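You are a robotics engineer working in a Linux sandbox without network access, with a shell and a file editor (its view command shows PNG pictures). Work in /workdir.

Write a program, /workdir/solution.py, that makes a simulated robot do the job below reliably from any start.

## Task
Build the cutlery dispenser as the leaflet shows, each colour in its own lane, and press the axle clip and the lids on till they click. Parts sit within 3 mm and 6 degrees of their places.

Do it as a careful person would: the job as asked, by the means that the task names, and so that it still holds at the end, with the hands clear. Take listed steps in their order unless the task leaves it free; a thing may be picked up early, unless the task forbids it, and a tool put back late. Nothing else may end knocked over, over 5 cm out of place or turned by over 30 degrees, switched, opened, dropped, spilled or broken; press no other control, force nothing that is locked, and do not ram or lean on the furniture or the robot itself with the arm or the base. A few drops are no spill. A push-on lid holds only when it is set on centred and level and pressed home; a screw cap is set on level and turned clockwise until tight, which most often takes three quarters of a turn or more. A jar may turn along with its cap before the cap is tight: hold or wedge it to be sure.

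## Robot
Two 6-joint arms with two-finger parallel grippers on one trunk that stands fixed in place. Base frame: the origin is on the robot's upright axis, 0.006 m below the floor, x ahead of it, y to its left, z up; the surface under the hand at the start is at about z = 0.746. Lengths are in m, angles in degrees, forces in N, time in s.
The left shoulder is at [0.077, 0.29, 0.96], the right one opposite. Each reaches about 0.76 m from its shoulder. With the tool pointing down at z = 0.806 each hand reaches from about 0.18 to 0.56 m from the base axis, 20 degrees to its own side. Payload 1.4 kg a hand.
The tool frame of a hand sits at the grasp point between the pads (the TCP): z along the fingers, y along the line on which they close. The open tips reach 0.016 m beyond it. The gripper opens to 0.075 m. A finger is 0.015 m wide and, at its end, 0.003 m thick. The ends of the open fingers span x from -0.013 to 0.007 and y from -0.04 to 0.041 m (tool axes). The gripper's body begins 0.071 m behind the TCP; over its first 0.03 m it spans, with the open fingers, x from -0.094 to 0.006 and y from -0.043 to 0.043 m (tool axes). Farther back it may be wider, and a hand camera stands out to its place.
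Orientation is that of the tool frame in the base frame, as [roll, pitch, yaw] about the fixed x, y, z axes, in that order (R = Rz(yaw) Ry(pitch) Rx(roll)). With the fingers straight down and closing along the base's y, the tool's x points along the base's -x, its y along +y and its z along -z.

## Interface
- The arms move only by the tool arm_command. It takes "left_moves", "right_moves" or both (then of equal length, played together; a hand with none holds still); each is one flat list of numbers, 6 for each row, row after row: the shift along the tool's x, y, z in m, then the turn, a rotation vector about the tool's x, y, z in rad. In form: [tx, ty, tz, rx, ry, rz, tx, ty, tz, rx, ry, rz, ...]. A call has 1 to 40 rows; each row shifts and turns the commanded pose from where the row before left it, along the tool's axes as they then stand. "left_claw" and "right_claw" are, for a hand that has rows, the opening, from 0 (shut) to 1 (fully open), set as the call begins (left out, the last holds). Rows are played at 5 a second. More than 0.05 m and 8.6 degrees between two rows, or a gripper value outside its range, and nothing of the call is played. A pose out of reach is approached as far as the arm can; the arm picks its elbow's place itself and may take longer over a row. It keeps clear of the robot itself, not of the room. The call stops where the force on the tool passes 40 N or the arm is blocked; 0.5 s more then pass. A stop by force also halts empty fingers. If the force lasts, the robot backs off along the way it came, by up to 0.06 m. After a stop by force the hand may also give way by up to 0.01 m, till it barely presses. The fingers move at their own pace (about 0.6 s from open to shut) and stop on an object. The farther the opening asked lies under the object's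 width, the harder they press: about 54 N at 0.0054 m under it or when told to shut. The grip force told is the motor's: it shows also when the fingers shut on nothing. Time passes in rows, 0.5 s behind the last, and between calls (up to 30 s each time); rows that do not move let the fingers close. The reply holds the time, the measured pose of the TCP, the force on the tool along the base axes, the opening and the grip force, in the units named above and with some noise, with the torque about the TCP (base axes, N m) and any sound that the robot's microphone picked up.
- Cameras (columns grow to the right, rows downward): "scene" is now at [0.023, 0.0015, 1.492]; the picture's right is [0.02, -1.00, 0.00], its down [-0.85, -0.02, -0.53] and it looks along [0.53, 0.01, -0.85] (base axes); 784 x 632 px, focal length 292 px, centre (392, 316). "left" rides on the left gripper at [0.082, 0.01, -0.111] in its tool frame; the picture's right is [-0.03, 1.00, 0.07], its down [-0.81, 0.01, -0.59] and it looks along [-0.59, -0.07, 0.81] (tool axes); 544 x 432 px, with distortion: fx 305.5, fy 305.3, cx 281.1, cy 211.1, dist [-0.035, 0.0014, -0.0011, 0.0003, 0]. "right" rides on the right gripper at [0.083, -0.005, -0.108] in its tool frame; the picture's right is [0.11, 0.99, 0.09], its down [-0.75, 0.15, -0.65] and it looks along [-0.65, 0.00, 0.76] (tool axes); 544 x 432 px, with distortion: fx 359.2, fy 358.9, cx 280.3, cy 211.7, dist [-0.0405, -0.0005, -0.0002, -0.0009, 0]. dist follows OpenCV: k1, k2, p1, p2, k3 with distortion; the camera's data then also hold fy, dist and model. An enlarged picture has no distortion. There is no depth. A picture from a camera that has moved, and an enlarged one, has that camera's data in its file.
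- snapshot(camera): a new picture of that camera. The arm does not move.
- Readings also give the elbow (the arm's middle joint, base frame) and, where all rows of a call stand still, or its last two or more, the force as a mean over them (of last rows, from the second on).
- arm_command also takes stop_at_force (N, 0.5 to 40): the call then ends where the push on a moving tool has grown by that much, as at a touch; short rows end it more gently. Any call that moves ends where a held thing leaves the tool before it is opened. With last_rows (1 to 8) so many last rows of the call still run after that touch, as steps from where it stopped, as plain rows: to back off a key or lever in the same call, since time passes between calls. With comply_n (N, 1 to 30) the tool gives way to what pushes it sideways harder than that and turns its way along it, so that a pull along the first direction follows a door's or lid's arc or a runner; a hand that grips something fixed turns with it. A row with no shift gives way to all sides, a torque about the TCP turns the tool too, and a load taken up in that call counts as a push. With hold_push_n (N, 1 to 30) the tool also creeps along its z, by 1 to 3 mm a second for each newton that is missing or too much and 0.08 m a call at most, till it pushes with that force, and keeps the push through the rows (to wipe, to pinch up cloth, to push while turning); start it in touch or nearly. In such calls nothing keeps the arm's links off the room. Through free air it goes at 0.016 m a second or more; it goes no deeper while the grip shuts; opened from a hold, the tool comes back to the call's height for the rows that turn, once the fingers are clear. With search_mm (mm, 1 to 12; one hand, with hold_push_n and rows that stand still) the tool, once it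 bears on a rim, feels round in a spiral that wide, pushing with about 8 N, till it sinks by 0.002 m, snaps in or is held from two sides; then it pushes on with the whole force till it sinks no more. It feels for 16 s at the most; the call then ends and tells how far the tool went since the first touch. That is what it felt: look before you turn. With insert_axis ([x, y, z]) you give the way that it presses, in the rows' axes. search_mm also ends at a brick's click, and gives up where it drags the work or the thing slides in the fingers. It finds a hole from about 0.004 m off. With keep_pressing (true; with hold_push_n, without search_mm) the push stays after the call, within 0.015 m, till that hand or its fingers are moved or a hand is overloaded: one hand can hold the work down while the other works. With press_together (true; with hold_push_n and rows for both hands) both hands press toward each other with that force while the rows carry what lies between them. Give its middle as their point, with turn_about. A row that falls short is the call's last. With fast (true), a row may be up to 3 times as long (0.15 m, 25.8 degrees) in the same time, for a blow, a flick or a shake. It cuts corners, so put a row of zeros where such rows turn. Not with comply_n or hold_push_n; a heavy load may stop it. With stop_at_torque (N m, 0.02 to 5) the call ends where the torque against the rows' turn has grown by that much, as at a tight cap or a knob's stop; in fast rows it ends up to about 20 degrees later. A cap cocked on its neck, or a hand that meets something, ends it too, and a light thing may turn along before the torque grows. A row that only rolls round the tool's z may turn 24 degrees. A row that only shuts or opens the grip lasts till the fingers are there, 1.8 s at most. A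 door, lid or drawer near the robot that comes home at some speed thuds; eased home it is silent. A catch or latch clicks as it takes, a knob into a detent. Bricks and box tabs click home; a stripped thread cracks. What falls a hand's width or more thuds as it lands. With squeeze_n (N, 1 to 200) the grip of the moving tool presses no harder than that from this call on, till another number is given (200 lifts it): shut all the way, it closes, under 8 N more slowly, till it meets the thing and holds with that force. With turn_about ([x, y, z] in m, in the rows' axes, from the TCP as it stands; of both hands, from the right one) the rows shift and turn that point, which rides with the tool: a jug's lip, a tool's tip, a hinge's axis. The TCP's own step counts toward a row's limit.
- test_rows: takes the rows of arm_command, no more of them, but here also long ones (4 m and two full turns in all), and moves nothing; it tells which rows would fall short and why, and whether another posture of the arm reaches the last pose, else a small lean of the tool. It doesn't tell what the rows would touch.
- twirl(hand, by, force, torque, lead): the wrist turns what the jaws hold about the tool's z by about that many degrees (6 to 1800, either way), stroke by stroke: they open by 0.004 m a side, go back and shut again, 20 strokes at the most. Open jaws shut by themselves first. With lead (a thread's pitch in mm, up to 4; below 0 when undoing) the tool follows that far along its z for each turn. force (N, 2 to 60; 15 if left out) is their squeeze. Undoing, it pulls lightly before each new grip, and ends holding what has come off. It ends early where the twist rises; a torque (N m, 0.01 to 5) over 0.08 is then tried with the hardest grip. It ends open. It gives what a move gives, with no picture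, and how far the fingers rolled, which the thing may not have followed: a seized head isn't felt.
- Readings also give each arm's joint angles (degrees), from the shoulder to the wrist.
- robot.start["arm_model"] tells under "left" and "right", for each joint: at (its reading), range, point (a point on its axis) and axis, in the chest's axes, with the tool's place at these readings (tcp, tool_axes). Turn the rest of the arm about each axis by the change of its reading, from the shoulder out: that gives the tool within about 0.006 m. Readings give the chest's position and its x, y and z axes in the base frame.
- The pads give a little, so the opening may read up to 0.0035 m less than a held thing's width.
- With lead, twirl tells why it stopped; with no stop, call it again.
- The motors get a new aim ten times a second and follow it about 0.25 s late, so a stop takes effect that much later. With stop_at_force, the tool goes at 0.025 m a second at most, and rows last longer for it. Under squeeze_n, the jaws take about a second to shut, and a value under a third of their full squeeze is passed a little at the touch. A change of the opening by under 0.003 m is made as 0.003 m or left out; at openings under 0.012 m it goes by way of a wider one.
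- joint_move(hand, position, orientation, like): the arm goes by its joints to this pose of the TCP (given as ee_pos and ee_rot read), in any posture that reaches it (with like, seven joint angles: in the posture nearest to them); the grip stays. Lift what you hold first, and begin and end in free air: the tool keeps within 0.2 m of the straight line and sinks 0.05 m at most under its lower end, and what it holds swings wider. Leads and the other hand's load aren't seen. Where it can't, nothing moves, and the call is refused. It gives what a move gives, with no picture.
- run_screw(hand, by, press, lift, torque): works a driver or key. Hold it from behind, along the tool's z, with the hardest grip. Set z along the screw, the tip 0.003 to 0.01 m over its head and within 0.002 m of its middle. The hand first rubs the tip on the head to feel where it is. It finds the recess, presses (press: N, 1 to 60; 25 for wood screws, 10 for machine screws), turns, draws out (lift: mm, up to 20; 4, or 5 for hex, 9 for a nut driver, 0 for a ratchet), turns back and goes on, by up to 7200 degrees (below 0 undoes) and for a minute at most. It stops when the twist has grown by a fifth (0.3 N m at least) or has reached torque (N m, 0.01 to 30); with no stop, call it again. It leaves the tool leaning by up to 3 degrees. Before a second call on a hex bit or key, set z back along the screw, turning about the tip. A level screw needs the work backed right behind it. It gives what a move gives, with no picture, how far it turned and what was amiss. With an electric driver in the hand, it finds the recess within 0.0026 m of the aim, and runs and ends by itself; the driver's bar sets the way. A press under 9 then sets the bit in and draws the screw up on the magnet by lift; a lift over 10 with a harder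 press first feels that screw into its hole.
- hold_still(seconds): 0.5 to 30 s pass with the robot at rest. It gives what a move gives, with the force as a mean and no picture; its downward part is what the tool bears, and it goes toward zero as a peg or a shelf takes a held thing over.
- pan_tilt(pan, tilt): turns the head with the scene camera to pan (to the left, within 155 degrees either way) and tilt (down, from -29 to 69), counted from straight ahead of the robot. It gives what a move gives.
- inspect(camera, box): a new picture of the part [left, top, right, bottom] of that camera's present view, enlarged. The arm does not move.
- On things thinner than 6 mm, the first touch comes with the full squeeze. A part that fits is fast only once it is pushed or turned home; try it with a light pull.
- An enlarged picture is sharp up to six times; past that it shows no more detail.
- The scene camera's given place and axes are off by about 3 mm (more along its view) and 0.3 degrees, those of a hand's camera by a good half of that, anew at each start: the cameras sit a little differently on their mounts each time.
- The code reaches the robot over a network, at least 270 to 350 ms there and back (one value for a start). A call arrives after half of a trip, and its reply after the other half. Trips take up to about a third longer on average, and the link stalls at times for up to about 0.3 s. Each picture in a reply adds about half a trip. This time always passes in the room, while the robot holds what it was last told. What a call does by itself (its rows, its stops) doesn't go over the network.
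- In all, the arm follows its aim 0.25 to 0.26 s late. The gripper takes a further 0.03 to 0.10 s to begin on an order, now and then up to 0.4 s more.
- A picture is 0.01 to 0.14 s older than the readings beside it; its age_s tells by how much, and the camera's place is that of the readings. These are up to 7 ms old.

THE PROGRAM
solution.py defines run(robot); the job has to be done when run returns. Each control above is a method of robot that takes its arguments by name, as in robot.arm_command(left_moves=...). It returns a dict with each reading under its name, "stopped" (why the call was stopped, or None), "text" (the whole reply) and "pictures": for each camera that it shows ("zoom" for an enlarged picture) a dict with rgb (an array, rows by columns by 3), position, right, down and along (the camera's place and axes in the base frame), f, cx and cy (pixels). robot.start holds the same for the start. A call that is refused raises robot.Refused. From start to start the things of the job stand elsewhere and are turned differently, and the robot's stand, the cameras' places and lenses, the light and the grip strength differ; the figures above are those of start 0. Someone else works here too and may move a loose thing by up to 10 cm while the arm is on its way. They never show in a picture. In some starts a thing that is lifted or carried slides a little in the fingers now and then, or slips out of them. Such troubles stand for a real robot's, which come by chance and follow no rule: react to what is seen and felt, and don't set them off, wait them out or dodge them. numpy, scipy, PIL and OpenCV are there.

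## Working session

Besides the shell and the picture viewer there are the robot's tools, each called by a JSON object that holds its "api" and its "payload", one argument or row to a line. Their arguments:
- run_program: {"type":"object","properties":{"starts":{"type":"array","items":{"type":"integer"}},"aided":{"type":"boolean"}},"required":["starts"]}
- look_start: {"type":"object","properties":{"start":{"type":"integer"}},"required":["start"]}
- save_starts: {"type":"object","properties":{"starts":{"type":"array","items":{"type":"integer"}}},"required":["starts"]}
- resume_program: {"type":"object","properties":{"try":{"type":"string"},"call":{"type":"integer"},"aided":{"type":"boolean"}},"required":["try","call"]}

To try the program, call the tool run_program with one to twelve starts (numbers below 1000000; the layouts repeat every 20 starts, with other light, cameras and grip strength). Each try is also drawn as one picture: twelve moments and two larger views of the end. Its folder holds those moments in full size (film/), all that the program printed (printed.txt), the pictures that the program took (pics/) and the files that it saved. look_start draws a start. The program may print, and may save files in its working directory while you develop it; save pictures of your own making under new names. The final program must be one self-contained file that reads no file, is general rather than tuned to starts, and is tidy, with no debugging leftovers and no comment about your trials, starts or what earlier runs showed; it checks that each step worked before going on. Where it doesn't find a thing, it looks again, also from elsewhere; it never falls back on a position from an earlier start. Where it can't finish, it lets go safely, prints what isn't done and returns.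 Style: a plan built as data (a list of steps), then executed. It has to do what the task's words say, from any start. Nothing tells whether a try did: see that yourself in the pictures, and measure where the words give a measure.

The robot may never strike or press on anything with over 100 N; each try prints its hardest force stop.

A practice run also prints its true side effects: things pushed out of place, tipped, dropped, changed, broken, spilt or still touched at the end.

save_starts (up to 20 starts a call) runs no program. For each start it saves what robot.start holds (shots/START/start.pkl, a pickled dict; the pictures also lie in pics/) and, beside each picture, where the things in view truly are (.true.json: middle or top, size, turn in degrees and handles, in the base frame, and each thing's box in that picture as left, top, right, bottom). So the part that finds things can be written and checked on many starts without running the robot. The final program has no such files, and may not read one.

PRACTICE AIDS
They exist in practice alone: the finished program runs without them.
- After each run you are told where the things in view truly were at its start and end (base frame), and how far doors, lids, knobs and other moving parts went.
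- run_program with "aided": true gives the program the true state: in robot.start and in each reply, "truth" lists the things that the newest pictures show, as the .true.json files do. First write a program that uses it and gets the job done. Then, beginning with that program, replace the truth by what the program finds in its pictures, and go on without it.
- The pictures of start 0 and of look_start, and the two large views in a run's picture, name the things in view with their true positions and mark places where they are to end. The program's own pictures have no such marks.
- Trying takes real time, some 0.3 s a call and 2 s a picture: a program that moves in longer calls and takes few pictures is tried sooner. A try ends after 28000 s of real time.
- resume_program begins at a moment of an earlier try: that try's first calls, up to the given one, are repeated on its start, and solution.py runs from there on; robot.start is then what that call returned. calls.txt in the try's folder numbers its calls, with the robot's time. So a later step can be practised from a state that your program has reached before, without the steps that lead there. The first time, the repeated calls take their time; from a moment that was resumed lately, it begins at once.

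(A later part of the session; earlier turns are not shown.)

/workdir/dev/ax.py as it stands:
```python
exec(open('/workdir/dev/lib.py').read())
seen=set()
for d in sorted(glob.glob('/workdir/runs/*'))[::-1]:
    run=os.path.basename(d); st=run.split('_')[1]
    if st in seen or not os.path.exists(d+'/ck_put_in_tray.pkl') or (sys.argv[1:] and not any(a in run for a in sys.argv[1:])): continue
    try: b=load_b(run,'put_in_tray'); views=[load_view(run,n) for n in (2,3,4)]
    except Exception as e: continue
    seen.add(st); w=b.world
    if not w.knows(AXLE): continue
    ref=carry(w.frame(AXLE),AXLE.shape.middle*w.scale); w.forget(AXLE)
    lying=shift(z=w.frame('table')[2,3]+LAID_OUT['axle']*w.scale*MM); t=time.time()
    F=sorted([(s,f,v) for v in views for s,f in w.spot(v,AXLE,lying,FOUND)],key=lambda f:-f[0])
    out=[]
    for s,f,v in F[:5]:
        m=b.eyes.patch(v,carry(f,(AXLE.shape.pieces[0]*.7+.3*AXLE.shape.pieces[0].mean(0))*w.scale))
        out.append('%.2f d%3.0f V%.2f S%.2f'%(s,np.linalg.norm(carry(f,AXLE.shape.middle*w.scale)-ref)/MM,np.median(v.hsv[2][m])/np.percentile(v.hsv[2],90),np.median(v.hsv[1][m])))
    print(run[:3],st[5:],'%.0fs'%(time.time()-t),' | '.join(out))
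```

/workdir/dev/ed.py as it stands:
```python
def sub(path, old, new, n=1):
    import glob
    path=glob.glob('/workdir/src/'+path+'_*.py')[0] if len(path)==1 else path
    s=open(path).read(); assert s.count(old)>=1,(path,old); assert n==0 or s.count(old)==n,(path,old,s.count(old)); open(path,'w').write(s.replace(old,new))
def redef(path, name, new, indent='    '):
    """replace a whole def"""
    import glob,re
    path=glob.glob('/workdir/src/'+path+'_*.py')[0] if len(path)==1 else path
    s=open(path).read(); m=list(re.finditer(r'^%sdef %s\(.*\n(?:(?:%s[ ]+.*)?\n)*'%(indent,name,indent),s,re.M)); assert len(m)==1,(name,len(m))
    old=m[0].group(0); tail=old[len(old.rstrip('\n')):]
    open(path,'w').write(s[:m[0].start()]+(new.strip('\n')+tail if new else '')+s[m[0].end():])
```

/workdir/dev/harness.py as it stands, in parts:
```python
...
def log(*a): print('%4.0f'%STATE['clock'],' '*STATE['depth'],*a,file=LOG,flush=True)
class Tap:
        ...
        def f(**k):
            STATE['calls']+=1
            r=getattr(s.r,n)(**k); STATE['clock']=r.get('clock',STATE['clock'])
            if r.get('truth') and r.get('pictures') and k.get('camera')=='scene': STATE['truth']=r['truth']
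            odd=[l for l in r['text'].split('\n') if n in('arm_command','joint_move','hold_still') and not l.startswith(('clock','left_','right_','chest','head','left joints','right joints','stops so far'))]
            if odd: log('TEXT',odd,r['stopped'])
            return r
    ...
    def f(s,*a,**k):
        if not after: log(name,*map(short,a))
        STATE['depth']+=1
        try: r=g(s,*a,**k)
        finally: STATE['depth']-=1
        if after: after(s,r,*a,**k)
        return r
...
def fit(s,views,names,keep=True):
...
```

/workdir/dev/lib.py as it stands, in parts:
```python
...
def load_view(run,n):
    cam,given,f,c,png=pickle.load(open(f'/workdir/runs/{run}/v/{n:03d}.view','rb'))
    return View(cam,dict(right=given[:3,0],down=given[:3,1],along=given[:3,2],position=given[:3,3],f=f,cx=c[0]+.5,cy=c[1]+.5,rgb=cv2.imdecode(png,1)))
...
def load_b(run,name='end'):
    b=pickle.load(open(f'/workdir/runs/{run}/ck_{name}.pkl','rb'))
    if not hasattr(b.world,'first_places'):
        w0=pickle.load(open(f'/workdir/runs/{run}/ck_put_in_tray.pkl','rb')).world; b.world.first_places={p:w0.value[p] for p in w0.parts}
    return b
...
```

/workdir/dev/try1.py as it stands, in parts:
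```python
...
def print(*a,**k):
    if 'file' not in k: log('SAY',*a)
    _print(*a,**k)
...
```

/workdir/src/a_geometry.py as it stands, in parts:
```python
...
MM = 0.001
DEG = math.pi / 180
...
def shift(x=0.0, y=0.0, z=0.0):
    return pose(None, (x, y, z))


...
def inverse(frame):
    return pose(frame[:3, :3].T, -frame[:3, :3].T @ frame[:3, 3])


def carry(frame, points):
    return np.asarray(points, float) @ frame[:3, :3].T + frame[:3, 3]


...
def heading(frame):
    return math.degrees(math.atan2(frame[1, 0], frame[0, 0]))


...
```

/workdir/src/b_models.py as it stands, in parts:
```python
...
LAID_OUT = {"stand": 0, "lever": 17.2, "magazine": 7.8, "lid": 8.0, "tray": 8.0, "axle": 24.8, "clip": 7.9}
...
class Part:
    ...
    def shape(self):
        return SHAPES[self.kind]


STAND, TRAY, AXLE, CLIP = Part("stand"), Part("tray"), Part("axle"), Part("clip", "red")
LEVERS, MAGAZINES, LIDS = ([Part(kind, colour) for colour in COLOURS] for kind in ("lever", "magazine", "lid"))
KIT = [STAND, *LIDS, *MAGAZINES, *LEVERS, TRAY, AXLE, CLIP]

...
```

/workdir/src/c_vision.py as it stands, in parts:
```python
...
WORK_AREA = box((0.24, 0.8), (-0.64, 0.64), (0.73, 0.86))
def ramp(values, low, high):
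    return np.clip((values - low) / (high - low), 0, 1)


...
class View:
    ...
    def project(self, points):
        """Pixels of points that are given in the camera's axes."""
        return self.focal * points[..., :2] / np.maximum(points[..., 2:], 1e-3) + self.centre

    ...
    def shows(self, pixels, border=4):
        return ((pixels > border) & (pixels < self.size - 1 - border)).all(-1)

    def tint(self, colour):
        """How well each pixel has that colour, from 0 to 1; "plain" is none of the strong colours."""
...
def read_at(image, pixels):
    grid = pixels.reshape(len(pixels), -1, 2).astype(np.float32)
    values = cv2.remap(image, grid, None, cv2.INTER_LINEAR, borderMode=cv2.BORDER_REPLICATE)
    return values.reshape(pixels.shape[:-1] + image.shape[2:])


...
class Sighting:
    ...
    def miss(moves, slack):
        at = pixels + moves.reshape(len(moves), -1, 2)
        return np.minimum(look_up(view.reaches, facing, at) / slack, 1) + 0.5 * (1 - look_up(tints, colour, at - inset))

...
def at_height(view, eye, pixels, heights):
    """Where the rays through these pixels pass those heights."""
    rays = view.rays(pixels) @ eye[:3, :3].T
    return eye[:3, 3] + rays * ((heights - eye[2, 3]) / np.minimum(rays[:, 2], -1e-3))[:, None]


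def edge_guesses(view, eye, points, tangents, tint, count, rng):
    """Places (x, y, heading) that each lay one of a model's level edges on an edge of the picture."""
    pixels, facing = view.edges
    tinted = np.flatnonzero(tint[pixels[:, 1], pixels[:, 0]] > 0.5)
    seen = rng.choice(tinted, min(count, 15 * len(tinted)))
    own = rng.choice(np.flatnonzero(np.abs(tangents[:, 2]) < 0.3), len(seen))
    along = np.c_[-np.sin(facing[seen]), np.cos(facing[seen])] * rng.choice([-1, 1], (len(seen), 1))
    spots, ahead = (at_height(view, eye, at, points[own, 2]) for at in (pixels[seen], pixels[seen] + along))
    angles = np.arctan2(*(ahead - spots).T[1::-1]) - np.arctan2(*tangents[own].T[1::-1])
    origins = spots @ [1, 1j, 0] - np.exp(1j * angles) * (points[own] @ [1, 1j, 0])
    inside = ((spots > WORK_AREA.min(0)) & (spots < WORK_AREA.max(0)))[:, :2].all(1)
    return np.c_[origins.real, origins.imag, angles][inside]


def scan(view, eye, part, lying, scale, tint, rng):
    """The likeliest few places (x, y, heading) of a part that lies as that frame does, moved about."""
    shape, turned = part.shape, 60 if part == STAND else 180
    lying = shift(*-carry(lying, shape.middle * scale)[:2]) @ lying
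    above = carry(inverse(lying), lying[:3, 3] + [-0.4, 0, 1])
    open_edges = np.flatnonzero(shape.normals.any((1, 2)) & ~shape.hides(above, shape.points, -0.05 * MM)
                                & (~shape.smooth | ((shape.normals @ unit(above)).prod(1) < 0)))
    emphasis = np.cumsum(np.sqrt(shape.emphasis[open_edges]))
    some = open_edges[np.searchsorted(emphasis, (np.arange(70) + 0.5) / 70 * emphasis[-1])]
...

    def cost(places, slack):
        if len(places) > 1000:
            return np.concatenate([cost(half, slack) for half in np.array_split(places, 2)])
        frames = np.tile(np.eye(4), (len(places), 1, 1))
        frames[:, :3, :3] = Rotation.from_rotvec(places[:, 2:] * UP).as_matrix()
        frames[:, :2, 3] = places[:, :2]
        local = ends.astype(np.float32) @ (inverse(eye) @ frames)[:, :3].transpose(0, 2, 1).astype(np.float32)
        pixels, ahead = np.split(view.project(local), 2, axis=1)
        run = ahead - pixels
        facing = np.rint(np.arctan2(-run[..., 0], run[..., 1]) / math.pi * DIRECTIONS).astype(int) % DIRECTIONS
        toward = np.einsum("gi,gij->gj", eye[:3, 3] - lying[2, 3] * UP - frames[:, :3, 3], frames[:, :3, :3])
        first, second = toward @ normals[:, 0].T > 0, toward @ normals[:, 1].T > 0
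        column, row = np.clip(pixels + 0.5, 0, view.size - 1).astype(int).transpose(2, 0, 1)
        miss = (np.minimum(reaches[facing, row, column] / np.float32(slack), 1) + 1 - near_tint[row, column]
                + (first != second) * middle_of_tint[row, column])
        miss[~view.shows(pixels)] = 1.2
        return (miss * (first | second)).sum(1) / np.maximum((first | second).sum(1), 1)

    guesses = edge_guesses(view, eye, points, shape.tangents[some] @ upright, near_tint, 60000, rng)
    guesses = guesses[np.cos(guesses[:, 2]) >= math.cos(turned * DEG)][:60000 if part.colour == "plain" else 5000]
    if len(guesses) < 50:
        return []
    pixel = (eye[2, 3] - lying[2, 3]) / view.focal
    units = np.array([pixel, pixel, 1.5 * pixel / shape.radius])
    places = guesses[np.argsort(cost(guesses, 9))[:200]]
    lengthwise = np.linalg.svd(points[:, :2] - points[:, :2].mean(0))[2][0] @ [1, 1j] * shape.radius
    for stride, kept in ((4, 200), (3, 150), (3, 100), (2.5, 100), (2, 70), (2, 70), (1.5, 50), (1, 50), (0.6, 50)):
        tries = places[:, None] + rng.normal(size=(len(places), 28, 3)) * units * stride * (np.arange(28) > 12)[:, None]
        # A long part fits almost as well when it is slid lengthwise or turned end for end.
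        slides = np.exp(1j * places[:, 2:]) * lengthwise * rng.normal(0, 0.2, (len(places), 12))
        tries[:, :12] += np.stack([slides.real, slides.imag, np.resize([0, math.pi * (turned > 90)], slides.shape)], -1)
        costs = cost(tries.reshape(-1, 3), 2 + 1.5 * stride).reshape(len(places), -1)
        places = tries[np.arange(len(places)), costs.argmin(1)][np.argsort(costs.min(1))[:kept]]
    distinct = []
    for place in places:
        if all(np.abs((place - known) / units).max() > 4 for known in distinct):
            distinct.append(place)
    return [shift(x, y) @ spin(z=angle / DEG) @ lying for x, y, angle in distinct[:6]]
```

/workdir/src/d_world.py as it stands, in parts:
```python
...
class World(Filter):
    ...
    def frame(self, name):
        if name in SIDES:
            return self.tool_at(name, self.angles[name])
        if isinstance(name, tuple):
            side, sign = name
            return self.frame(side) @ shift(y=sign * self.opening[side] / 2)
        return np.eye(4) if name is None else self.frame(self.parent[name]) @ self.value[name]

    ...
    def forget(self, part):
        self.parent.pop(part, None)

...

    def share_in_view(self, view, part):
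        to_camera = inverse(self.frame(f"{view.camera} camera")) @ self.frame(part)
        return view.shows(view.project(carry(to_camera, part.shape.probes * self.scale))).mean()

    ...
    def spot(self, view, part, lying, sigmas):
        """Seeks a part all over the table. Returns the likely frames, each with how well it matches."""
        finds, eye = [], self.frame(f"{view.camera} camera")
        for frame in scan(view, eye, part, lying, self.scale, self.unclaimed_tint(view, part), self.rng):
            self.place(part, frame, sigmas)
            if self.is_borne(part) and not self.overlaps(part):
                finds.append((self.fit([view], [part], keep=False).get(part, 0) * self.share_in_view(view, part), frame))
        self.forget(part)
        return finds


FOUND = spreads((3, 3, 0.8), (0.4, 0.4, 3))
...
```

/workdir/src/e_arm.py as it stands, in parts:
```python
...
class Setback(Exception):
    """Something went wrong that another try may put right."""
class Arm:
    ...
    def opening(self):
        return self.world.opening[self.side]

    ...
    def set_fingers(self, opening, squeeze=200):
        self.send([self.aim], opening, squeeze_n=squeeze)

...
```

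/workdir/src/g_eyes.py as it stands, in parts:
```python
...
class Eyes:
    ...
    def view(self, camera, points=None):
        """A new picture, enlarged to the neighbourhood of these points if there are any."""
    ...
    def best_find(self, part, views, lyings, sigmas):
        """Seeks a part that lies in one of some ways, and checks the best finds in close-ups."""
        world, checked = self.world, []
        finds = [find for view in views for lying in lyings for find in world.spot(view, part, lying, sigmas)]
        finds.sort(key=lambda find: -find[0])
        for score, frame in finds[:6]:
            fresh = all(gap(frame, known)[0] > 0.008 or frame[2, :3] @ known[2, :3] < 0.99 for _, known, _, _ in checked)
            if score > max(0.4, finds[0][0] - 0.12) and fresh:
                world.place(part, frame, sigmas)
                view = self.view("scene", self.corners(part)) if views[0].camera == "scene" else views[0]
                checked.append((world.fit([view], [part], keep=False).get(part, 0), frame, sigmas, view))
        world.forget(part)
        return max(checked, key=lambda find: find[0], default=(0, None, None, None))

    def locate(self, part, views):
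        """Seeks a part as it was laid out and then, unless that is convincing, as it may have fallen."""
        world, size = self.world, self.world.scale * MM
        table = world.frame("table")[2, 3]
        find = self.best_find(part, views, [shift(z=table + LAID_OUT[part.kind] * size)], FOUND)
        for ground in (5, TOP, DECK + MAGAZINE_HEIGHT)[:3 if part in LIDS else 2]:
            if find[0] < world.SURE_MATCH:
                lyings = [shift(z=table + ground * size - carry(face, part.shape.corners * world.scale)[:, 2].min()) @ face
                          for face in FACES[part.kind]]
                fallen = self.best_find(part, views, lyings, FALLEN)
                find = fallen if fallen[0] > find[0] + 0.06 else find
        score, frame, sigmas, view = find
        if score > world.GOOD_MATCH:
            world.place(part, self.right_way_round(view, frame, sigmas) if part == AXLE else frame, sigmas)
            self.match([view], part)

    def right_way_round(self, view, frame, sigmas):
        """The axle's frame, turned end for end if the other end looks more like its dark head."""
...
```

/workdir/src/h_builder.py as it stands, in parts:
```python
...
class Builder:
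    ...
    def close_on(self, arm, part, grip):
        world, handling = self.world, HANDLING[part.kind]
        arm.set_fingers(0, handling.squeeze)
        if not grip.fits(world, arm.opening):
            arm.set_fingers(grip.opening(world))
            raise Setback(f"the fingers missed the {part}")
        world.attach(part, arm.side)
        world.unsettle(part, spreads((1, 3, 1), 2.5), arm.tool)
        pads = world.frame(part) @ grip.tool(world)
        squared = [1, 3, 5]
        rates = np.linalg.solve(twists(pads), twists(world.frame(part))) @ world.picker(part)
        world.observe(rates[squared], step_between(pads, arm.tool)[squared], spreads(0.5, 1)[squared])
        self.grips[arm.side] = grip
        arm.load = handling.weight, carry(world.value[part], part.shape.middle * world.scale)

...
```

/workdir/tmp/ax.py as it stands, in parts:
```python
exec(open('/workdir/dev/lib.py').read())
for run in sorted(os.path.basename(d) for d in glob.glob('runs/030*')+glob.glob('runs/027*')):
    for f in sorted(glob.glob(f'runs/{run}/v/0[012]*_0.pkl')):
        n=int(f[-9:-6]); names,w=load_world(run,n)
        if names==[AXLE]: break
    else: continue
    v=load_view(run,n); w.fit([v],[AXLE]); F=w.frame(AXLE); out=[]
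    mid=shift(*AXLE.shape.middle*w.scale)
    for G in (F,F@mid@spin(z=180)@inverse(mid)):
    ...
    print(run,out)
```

```bash
cd /workdir && cat dev/ed.py && cat > tmp/e.py <<'E'
exec(open('dev/ed.py').read())
sub('c','''def scan(view, eye, part''','''def dark_spots(view, width):
    """How much darker than its surroundings a spot of about that width is at each pixel, from 0 to 1."""
    wide, narrow = (cv2.getStructuringElement(cv2.MORPH_ELLIPSE, (int(share * width) | 1,) * 2) for share in (1.7, 0.5))
    depth = cv2.erode(cv2.morphologyEx(np.log(view.hsv[2] + 10), cv2.MORPH_BLACKHAT, wide), narrow)
    return np.tanh(cv2.GaussianBlur(depth, (0, 0), 0.15 * width) / 0.3)


def head_guesses(view, eye, head, spots):
    """Places (x, y, heading) that each lay the axle's head on a dark spot of the picture."""
    peaks = (spots > 0.35) & (spots == cv2.dilate(spots, np.ones((9, 9), np.uint8)))
    heads = at_height(view, eye, np.argwhere(peaks)[:, ::-1], head[2])
    heads, angles = (grid.ravel() for grid in np.meshgrid(heads[in_work_area(heads)] @ [1, 1j, 0], np.arange(360) * DEG))
    origins = heads - np.exp(1j * angles) * (head @ [1, 1j, 0])
    return np.c_[origins.real, origins.imag, angles]


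def scan(view, eye, part''')
sub('c','''    inside = ((spots > WORK_AREA.min(0)) & (spots < WORK_AREA.max(0)))[:, :2].all(1)
    return np.c_[origins.real, origins.imag, angles][inside]''','''    return np.c_[origins.real, origins.imag, angles][in_work_area(spots)]''')
sub('c','''def edge_guesses(''','''def in_work_area(points):
    return ((points > WORK_AREA.min(0)) & (points < WORK_AREA.max(0)))[:, :2].all(1)


def edge_guesses(''')
sub('c','''    guesses = edge_guesses(view, eye, points, shape.tangents[some] @ upright, near_tint, 60000, rng)
''','''    pixel = (eye[2, 3] - lying[2, 3]) / view.focal
    if part == AXLE:
        guesses = head_guesses(view, eye, carry(lying, shape.pieces[0].mean(0) * scale), dark_spots(view, 0.017 / pixel))
    else:
        guesses = edge_guesses(view, eye, points, shape.tangents[some] @ upright, near_tint, 60000, rng)
''')
sub('c','''        return []
    pixel = (eye[2, 3] - lying[2, 3]) / view.focal
''','''        return []
''')
sub('c','''        tries[:, :12] += np.stack([slides.real, slides.imag, np.resize([0, math.pi * (turned > 90)], slides.shape)], -1)
''','''        if part != AXLE:
            tries[:, :12] += np.stack([slides.real, slides.imag, np.resize([0, math.pi * (turned > 90)], slides.shape)], -1)
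''')
E
python3 tmp/e.py && sed -i "s/'%.2f d%3.0f V%.2f S%.2f'%(s,/'%.2f d%3.0f V%.2f D%.2f'%(s,/; s/np.median(v.hsv\[1\]\[m\])/dark_spots(v,.017*v.focal\/.73)[m].max()/" dev/ax.py && python3 dev/ax.py 2>&1 | grep -v Warn
```

```text
def sub(path, old, new, n=1):
    import glob
    path=glob.glob('/workdir/src/'+path+'_*.py')[0] if len(path)==1 else path
    s=open(path).read(); assert s.count(old)>=1,(path,old); assert n==0 or s.count(old)==n,(path,old,s.count(old)); open(path,'w').write(s.replace(old,new))
def redef(path, name, new, indent='    '):
    """replace a whole def"""
    import glob,re
    path=glob.glob('/workdir/src/'+path+'_*.py')[0] if len(path)==1 else path
    s=open(path).read(); m=list(re.finditer(r'^%sdef %s\(.*\n(?:(?:%s[ ]+.*)?\n)*'%(indent,name,indent),s,re.M)); assert len(m)==1,(name,len(m))
    old=m[0].group(0); tail=old[len(old.rstrip('\n')):]
    open(path,'w').write(s[:m[0].start()]+(new.strip('\n')+tail if new else '')+s[m[0].end():])
033 57 2s 0.85 d158 V0.56 D0.34 | 0.85 d  1 V0.25 D0.98 | 0.85 d  4 V0.25 D0.98 | 0.77 d  9 V0.57 D0.52 | 0.63 d 30 V0.58 D0.76
033 56 2s 0.77 d453 V0.39 D0.37 | 0.73 d 17 V0.52 D0.86 | 0.56 d109 V0.43 D0.68 | 0.54 d127 V0.46 D0.95 | 0.51 d129 V0.46 D0.96
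033 51 2s 0.88 d  1 V0.34 D0.89 | 0.67 d438 V0.49 D0.74 | 0.64 d152 V0.27 D0.90 | 0.59 d438 V0.45 D0.74 | 0.58 d 45 V0.62 D0.91
033 49 3s 0.82 d512 V0.43 D0.39 | 0.76 d 31 V0.44 D0.90 | 0.75 d 12 V0.56 D0.90 | 0.75 d 13 V0.52 D0.80 | 0.68 d504 V0.48 D0.59
033 47 2s 0.86 d  1 V0.21 D0.94 | 0.86 d  3 V0.21 D0.94 | 0.84 d  7 V0.54 D0.85 | 0.81 d126 V0.47 D0.91 | 0.64 d 99 V0.47 D0.71
033 46 2s 0.86 d  1 V0.32 D0.91 | 0.86 d  4 V0.32 D0.91 | 0.86 d  5 V0.31 D0.91 | 0.72 d182 V0.27 D0.38 | 0.59 d427 V0.36 D0.39
033 45 3s 0.83 d  1 V0.26 D0.98 | 0.77 d  8 V0.62 D0.67 | 0.67 d110 V0.54 D0.93 | 0.63 d458 V0.51 D0.39 | 0.61 d444 V0.35 D0.36
033 41 2s 0.85 d  1 V0.18 D0.93 | 0.85 d  1 V0.18 D0.93 | 0.85 d  3 V0.18 D0.93 | 0.76 d522 V0.43 D0.41 | 0.76 d513 V0.39 D0.42
030 59 2s 0.87 d  1 V0.22 D0.96 | 0.87 d  1 V0.22 D0.96 | 0.87 d  4 V0.22 D0.96 | 0.81 d  9 V0.62 D0.44 | 0.76 d133 V0.52 D0.90
030 58 3s 0.67 d114 V0.56 D0.78 | 0.66 d 14 V0.25 D0.95 | 0.65 d115 V0.61 D0.74 | 0.65 d445 V0.51 D0.64 | 0.60 d448 V0.44 D0.63
030 52 2s 0.86 d  1 V0.25 D0.92 | 0.86 d  1 V0.25 D0.92 | 0.81 d  6 V0.59 D0.95 | 0.81 d  8 V0.58 D0.90 | 0.80 d 10 V0.60 D0.95
030 48 2s 0.86 d  1 V0.25 D0.93 | 0.86 d  1 V0.25 D0.93 | 0.86 d  4 V0.25 D0.93 | 0.86 d  4 V0.25 D0.93 | 0.71 d  8 V0.62 D0.48
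030 43 3s 0.84 d  0 V0.27 D0.94 | 0.84 d  1 V0.27 D0.94 | 0.84 d  3 V0.27 D0.94 | 0.74 d 10 V0.61 D0.46 | 0.69 d 13 V0.60 D0.61
027 35 2s 0.86 d  1 V0.19 D0.89 | 0.86 d  1 V0.19 D0.89 | 0.83 d  3 V0.19 D0.89 | 0.83 d  3 V0.57 D0.34 | 0.73 d 11 V0.53 D0.59
027 34 2s 0.85 d  1 V0.20 D0.97 | 0.84 d  3 V0.20 D0.97 | 0.76 d 13 V0.40 D0.70 | 0.75 d  8 V0.43 D0.69 | 0.65 d 39 V0.30 D0.75
027 33 3s 0.79 d  7 V0.63 D0.45 | 0.78 d 10 V0.54 D0.91 | 0.71 d105 V0.47 D0.81 | 0.71 d438 V0.47 D0.81 | 0.68 d439 V0.27 D0.91
027 29 2s 0.86 d  4 V0.63 D0.89 | 0.70 d510 V0.42 D0.62 | 0.64 d515 V0.32 D0.66 | 0.62 d513 V0.38 D0.62 | 0.61 d112 V0.52 D0.85
027 24 2s 0.85 d  3 V0.30 D0.93 | 0.85 d  3 V0.30 D0.93 | 0.74 d  9 V0.61 D0.45 | 0.69 d429 V0.63 D0.79 | 0.66 d429 V0.63 D0.79
027 20 2s 0.86 d  1 V0.36 D0.88 | 0.71 d504 V0.54 D0.59 | 0.68 d533 V0.83 D0.09 | 0.67 d656 V0.49 D0.47 | 0.67 d504 V0.56 D0.50
025 30 2s 0.85 d  2 V0.21 D0.98 | 0.85 d  3 V0.22 D0.98 | 0.85 d  3 V0.22 D0.98 | 0.76 d 10 V0.50 D0.84
025 22 2s 0.86 d  2 V0.23 D0.97 | 0.86 d  1 V0.22 D0.97 | 0.86 d  3 V0.21 D0.97 | 0.78 d  8 V0.49 D0.63 | 0.75 d 11 V0.48 D0.83
019 27 2s 0.87 d  1 V0.23 D0.93 | 0.87 d  4 V0.22 D0.93 | 0.66 d 88 V0.21 D0.92 | 0.62 d 54 V0.50 D0.34 | 0.60 d 54 V0.51 D0.35
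```

```bash
cd /workdir && cat > tmp/x.py <<'E'
exec(open('/workdir/dev/lib.py').read())
R=[]
for run in ('033_start56','033_start49','030_start58','027_start33','027_start20'):
    v=load_view(run,4); D=dark_spots(v,.017*v.focal/.73); V=v.hsv[2]/np.percentile(v.hsv[2],90)
    ims=[v.rgb[...,::-1],np.dstack([D*255]*3),np.dstack([cv2.erode(ramp(V,.55,.35),np.ones((7,7),np.uint8))*255]*3)]
    R.append(np.hstack([i[250:530,50:520] for i in ims]).astype('uint8'))
cv2.imwrite('/workdir/tmp/m.jpg',np.vstack(R))
E
python3 tmp/x.py
```

```text
(no output)
```

View /workdir/tmp/m.jpg

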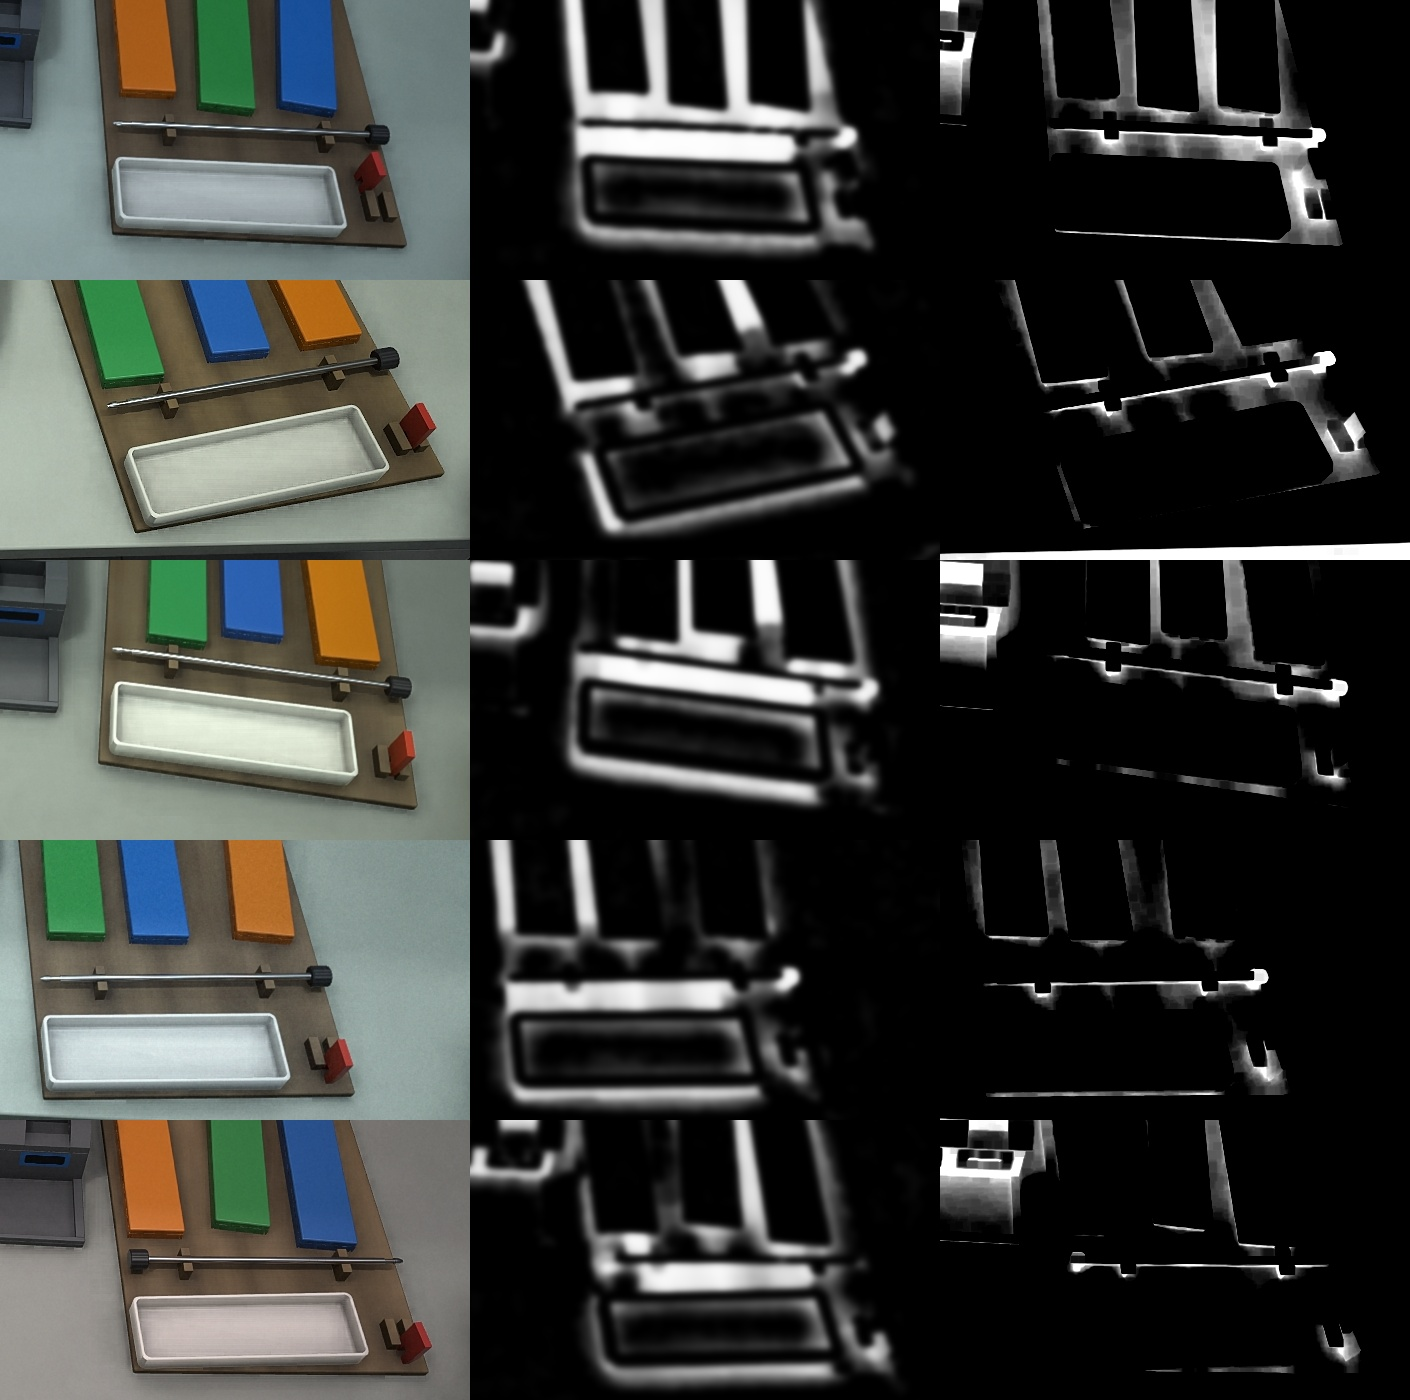

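```bash
cd /workdir && cat > tmp/e.py <<'E'
exec(open('dev/ed.py').read())
redef('c','dark_spots','''def dark_spots(view, width):
    """How well each pixel is the middle of a dark grey spot of about that width, from 0 to 1."""
    red, _, blue = cv2.split(2 * np.log(view.tone))
    grey = view.tint("plain") * ramp(blue - red - np.median(blue - red), -0.25, -0.1)
    dark = grey * ramp(view.hsv[2] / np.percentile(view.hsv[2], 90), 0.6, 0.4)
    near, around = (cv2.GaussianBlur(dark.astype(np.float32), (0, 0), share * width) for share in (0.2, 0.9))
    return ramp(near - around, 0.15, 0.7)
''','')
sub('c','''    peaks = (spots > 0.35) & (spots == cv2.dilate(spots, np.ones((9, 9), np.uint8)))
    heads = at_height(view, eye, np.argwhere(peaks)[:, ::-1], head[2])
    heads, angles = (grid.ravel() for grid in np.meshgrid(heads[in_work_area(heads)] @ [1, 1j, 0], np.arange(360) * DEG))
    origins = heads - np.exp(1j * angles) * (head @ [1, 1j, 0])
    return np.c_[origins.real, origins.imag, angles]
''','''    chances = spots.ravel().astype(float) ** 6 + 1e-9
    pixels = np.c_[np.unravel_index(rng.choice(spots.size, count, p=chances / chances.sum()), spots.shape)[::-1]]
    heads, angles = at_height(view, eye, pixels, head[2]), rng.uniform(-math.pi, math.pi, count)
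    origins = heads @ [1, 1j, 0] - np.exp(1j * angles) * (head @ [1, 1j, 0])
    return np.c_[origins.real, origins.imag, angles][in_work_area(heads)]
''')
sub('c','def head_guesses(view, eye, head, spots):','def head_guesses(view, eye, head, spots, count, rng):')
sub('c','''    pixel = (eye[2, 3] - lying[2, 3]) / view.focal
    if part == AXLE:
        guesses = head_guesses(view, eye, carry(lying, shape.pieces[0].mean(0) * scale), dark_spots(view, 0.017 / pixel))
''','''    if part == AXLE:
        guesses = head_guesses(view, eye, head, spots, 40000, rng)
''')
sub('c','''
    def cost(places, slack):
''','''    pixel = (eye[2, 3] - lying[2, 3]) / view.focal
    head, spots = carry(lying, shape.pieces[0].mean(0) * scale), part == AXLE and dark_spots(view, 0.017 / pixel)

    def cost(places, slack):
''')
sub('c','''        miss[~view.shows(pixels)] = 1.2
''','''        miss[~view.shows(pixels)] = 1.2
        if part == AXLE:
            miss -= 0.6 * read_at(spots, view.project((inverse(eye) @ frames)[:, None, :3] @ [*head, 1]))
''')
E
python3 tmp/e.py && python3 dev/ax.py 2>&1 | grep -v Warn
```

```text
033 57 2s 0.85 d  1 V0.26 D1.00 | 0.85 d  4 V0.25 D1.00 | 0.01 d568 V0.40 D0.98
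033 56 2s 0.86 d 15 V0.22 D1.00 | 0.86 d 16 V0.23 D1.00 | 0.77 d447 V0.39 D0.57
033 51 2s 0.88 d  1 V0.34 D0.94 | 0.54 d439 V0.45 D0.62 | 0.39 d386 V0.39 D0.53 | 0.03 d743 V0.31 D1.00
033 49 2s 0.84 d  1 V0.19 D1.00 | 0.57 d510 V0.34 D0.54
033 47 2s 0.86 d  1 V0.21 D1.00 | 0.86 d  4 V0.21 D1.00 | 0.74 d392 V0.37 D0.59 | 0.73 d393 V0.38 D0.59 | 0.42 d750 V0.26 D0.86
033 46 2s 0.86 d  1 V0.34 D1.00 | 0.86 d  4 V0.32 D1.00 | 0.54 d280 V0.50 D0.51
033 45 2s 0.83 d  1 V0.26 D1.00 | 0.83 d  4 V0.24 D1.00 | 0.58 d444 V0.35 D0.58 | 0.53 d907 V0.14 D0.65 | 0.52 d446 V0.34 D0.58
033 41 2s 0.85 d  1 V0.19 D1.00 | 0.85 d  3 V0.18 D1.00 | 0.51 d937 V0.11 D0.64
030 59 2s 0.87 d  1 V0.22 D1.00 | 0.52 d460 V0.37 D0.58
030 58 2s 0.85 d 13 V0.26 D1.00 | 0.85 d 11 V0.25 D1.00 | 0.48 d920 V0.15 D0.66 | 0.46 d459 V0.41 D0.78 | 0.43 d454 V0.41 D0.79
030 52 2s 0.86 d  1 V0.26 D1.00 | 0.57 d440 V0.35 D0.61 | 0.54 d249 V0.58 D0.51 | 0.41 d441 V0.33 D0.57 | 0.01 d665 V0.35 D0.85
030 48 2s 0.86 d  1 V0.25 D1.00 | 0.46 d578 V0.31 D0.82 | 0.44 d568 V0.32 D0.84 | 0.42 d573 V0.33 D0.84 | 0.42 d575 V0.32 D0.82
030 43 2s 0.84 d  1 V0.27 D1.00 | 0.84 d  4 V0.27 D1.00 | 0.53 d938 V0.10 D0.65 | 0.31 d975 V0.10 D0.65
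027 35 2s 0.85 d  1 V0.19 D1.00 | 0.83 d  4 V0.19 D1.00 | 0.60 d844 V0.31 D0.75 | 0.57 d458 V0.34 D0.61 | 0.54 d848 V0.32 D0.75
027 34 2s 0.85 d  1 V0.20 D1.00 | 0.63 d622 V0.13 D0.95 | 0.62 d622 V0.10 D0.79 | 0.55 d268 V0.55 D0.51 | 0.47 d443 V0.35 D0.76
027 33 2s 0.85 d  3 V0.27 D1.00 | 0.85 d  1 V0.29 D1.00 | 0.55 d601 V0.16 D1.00
027 29 2s 0.69 d516 V0.39 D0.67 | 0.68 d514 V0.37 D0.67 | 0.64 d515 V0.32 D0.55 | 0.63 d514 V0.33 D0.55 | 0.62 d513 V0.38 D0.67
027 24 2s 0.85 d  2 V0.29 D1.00 | 0.85 d  3 V0.30 D1.00 | 0.45 d452 V0.38 D0.56
027 20 2s 0.86 d  1 V0.35 D1.00 | 0.86 d  1 V0.35 D1.00 | 0.65 d537 V0.36 D0.76 | 0.63 d533 V0.36 D0.76 | 0.62 d218 V0.33 D1.00
025 30 2s 0.85 d  2 V0.21 D1.00 | 0.85 d  3 V0.22 D1.00 | 0.76 d500 V0.36 D0.57 | 0.76 d500 V0.37 D0.60 | 0.73 d499 V0.30 D0.57
025 22 2s 0.86 d  0 V0.22 D1.00 | 0.53 d475 V0.33 D0.58 | 0.44 d934 V0.11 D0.63 | 0.42 d472 V0.32 D0.58
019 27 2s 0.87 d  1 V0.23 D1.00 | 0.87 d  4 V0.23 D1.00 | 0.64 d392 V0.39 D0.54 | 0.60 d761 V0.29 D0.88 | 0.45 d749 V0.31 D0.88
```

```bash
cd /workdir && cat > tmp/x.py <<'E'
exec(open('/workdir/dev/lib.py').read())
run='027_start29'; b=load_b(run,'put_in_tray'); w=b.world; v=load_view(run,4); f0=w.frame(AXLE); print(f0[:3,3],heading(f0))
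w.forget(AXLE); lying=shift(z=w.frame('table')[2,3]+LAID_OUT['axle']*w.scale*MM)
for k in range(3):
    print([(round(s,2),f[:2,3].round(3).tolist(),round(heading(f),1)) for s,f in w.spot(v,AXLE,lying,FOUND)])
E
python3 tmp/x.py
```

```text
[ 0.46 -0.41  0.77] 10.114979125017385
[(np.float64(0.62), [0.457, -0.409], 10.0)]
[(np.float64(0.61), [0.457, -0.409], 10.3)]
[(np.float64(0.87), [0.457, -0.409], 10.3)]
```

```bash
cd /workdir && cat > tmp/e.py <<'E'
exec(open('dev/ed.py').read())
redef('d','share_in_view','''    def credit(self, view, part):
        """How well a part that has been placed on trial matches a picture, and how much of it shows."""
        to_camera = inverse(self.frame(f"{view.camera} camera")) @ self.frame(part)
        share = view.shows(view.project(carry(to_camera, part.shape.probes * self.scale))).mean()
        if part == AXLE:
            head = carry(to_camera, AXLE_HEAD * self.scale)
            share *= 0.5 + 0.5 * read_at(dark_spots(view, head[2]), view.project(head[None])).item()
        return share * self.fit([view], [part], keep=False).get(part, 0)
''')
sub('d','self.fit([view], [part], keep=False).get(part, 0) * self.share_in_view(view, part)','self.credit(view, part)')
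sub('g','world.fit([view], [part], keep=False).get(part, 0), frame, sigmas, view','world.credit(view, part), frame, sigmas, view')
sub('g','self.right_way_round(view, frame, sigmas) if part == AXLE else frame','frame')
redef('g','right_way_round','')
sub('c','''def dark_spots(view, width):
    """How well each pixel is the middle of a dark grey spot of about that width, from 0 to 1."""
''','''def dark_spots(view, distance):
    """How well each pixel is the middle of a dark grey spot like the axle's head at that distance, from 0 to 1."""
    width = 0.017 * view.focal / max(distance, 0.1)
''')
sub('c','carry(lying, shape.pieces[0].mean(0) * scale), part == AXLE and dark_spots(view, 0.017 / pixel)','carry(lying, AXLE_HEAD * scale), part == AXLE and dark_spots(view, pixel * view.focal)')
sub('b','''KIT = [STAND''','''AXLE_HEAD = AXLE.shape.pieces[0].mean(0)
KIT = [STAND''')
sub('h','''            arm.set_fingers(grip.opening(world))
            raise Setback(f"the fingers missed''','''            arm.set_fingers(grip.opening(world))
            if world.parent[part] == "table":
                world.forget(part)
            raise Setback(f"the fingers missed''')
E
python3 tmp/e.py && sed -i 's/dark_spots(v,.017\*v.focal\/.73)/dark_spots(v,.8)/; s/F\[:5\]/F[:3]/' dev/ax.py && python3 dev/ax.py 2>&1 | grep -v Warn | cut -c1-100; ./lg 033_start57 505 550 'mv ' | cut -c1-150
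```

```text
033 57 2s 0.85 d  1 V0.26 D1.00 | 0.85 d  4 V0.25 D1.00 | 0.01 d568 V0.40 D0.99
033 56 2s 0.86 d 15 V0.22 D1.00 | 0.86 d 16 V0.23 D1.00 | 0.57 d447 V0.39 D0.58
033 51 2s 0.84 d  1 V0.34 D0.94 | 0.43 d439 V0.45 D0.63 | 0.32 d386 V0.39 D0.59
033 49 2s 0.84 d  1 V0.19 D1.00 | 0.44 d510 V0.34 D0.55
033 47 2s 0.86 d  1 V0.21 D1.00 | 0.86 d  4 V0.21 D1.00 | 0.56 d392 V0.37 D0.60
033 46 2s 0.86 d  1 V0.34 D1.00 | 0.85 d  4 V0.32 D1.00 | 0.43 d280 V0.50 D0.57
033 45 2s 0.83 d  1 V0.26 D1.00 | 0.83 d  4 V0.24 D1.00 | 0.44 d444 V0.35 D0.61
033 41 2s 0.84 d  1 V0.19 D1.00 | 0.84 d  3 V0.18 D1.00 | 0.38 d937 V0.11 D0.63
030 59 2s 0.87 d  1 V0.22 D1.00 | 0.43 d460 V0.37 D0.65
030 58 2s 0.85 d 13 V0.26 D1.00 | 0.85 d 11 V0.25 D1.00 | 0.40 d459 V0.41 D0.81
030 52 2s 0.86 d  1 V0.26 D1.00 | 0.45 d440 V0.35 D0.61 | 0.41 d249 V0.58 D0.55
030 48 2s 0.86 d  1 V0.25 D1.00 | 0.41 d578 V0.31 D0.82 | 0.39 d568 V0.32 D0.85
030 43 2s 0.84 d  1 V0.27 D1.00 | 0.84 d  4 V0.27 D1.00 | 0.40 d938 V0.10 D0.65
027 35 2s 0.85 d  1 V0.19 D1.00 | 0.83 d  4 V0.19 D1.00 | 0.48 d844 V0.31 D0.79
027 34 2s 0.84 d  1 V0.20 D1.00 | 0.58 d622 V0.13 D0.92 | 0.53 d622 V0.10 D0.76
027 33 2s 0.85 d  3 V0.27 D1.00 | 0.85 d  1 V0.29 D1.00 | 0.55 d601 V0.16 D1.00
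027 29 2s 0.61 d  0 V0.23 D1.00 | 0.54 d516 V0.39 D0.65 | 0.54 d514 V0.37 D0.65
027 24 2s 0.85 d  2 V0.29 D1.00 | 0.85 d  3 V0.30 D1.00 | 0.36 d452 V0.38 D0.59
027 20 2s 0.84 d  1 V0.35 D0.99 | 0.84 d  1 V0.35 D0.99 | 0.62 d218 V0.33 D1.00
025 30 2s 0.85 d  2 V0.21 D1.00 | 0.85 d  3 V0.22 D1.00 | 0.58 d500 V0.37 D0.62
025 22 2s 0.86 d  0 V0.22 D1.00 | 0.41 d475 V0.33 D0.58 | 0.34 d934 V0.11 D0.63
019 27 2s 0.87 d  1 V0.23 D1.00 | 0.87 d  4 V0.23 D1.00 | 0.54 d761 V0.29 D0.87
 507 fit #112 axle 0.81 (r0.82/40) d0.6 a0.2
 510 settled 1.16
 510 close_on right axle grip([0 -12 -7] z[0 0.64 -0.77] c2.0)
 512 fingers (0, 200) 0.0177 57.7
 512 slide_in right axle -0.0030
 528 let_go right stand
 530 fingers (np.float64(0.030571843865219602),) 0.0309 0.0
 530 check right axle
 532 fit #113 stand 0.81 (s0.81/1515 r0.83/536) d0.3 a0.0, green lev 0.83, orange le 0.79
 532 fit #113 axle 0.69 (s0.57/36 r0.71/27) d1.5 a0.7
 532 fit #113 axle 0.71 (s0.60/36 r0.73/27) d2.1 a3.1
 532 found axle [-0.8 1.8 -1.8 0 0.2 0.4]
 532 SEATED axle False [-0.8 1.8 -1.8 0 0.2 0.4] true [-2.2 -1.5 0.7 -0.2 19.9 -1]
 532 SAY thread the axle: the axle is not in its place
 532 recover
 532 thread axle
 532 grasp axle right 1.3 grip([0 -12 -7] z[0 0.71 -0.71] c2.2)
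 536 fit #115 stand 0.81 (r0.83/485) d1.1 a0.2, green mag 0.82, orange ma 0.09
 536 fit #115 axle 0.78 (r0.78/26) d0.5 a0.4
 539 fit #116 stand 0.81 (r0.82/438) d0.3 a0.1, green mag 0.83, orange ma 0.24
 539 fit #116 axle 0.69 (r0.70/26) d0.8 a0.2
 542 fit #117 axle 0.75 (r0.73/23) d0.9 a0.1
 544 settled 1.07
 544 close_on right axle grip([0 -12 -7] z[0 0.71 -0.71] c2.2)
 545 fingers (0, 200) 0.018 57.9
 545 slide_in right axle -0.0030
 547 let_go right stand
 548 fingers (np.float64(0.030576528785096545),) 0.0309 0.1
 548 check right axle
 550 fit #118 stand 0.80 (s0.80/1513 r0.81/451) d0.1 a0.0, green lev 0.87, orange le 0.82
 550 fit #118 axle 0.75 (s0.69/42 r0.73/27) d1.5 a0.7
 550 fit #118 axle 0.80 (s0.73/42 r0.78/33) d4.4 a1.3
 550 found axle [-0.7 1.3 -1.2 0.2 0.1 0.6]
 550 SEATED axle True [-0.7 1.3 -1.2 0.2 0.1 0.6] true [-2.3 -1.4 0.2 -0.1 9.7 -1]
 550 CHECKPOINT snap_on_clip call 285
 550 snap_on clip
 550 fetch clip
 550 take_stock
```

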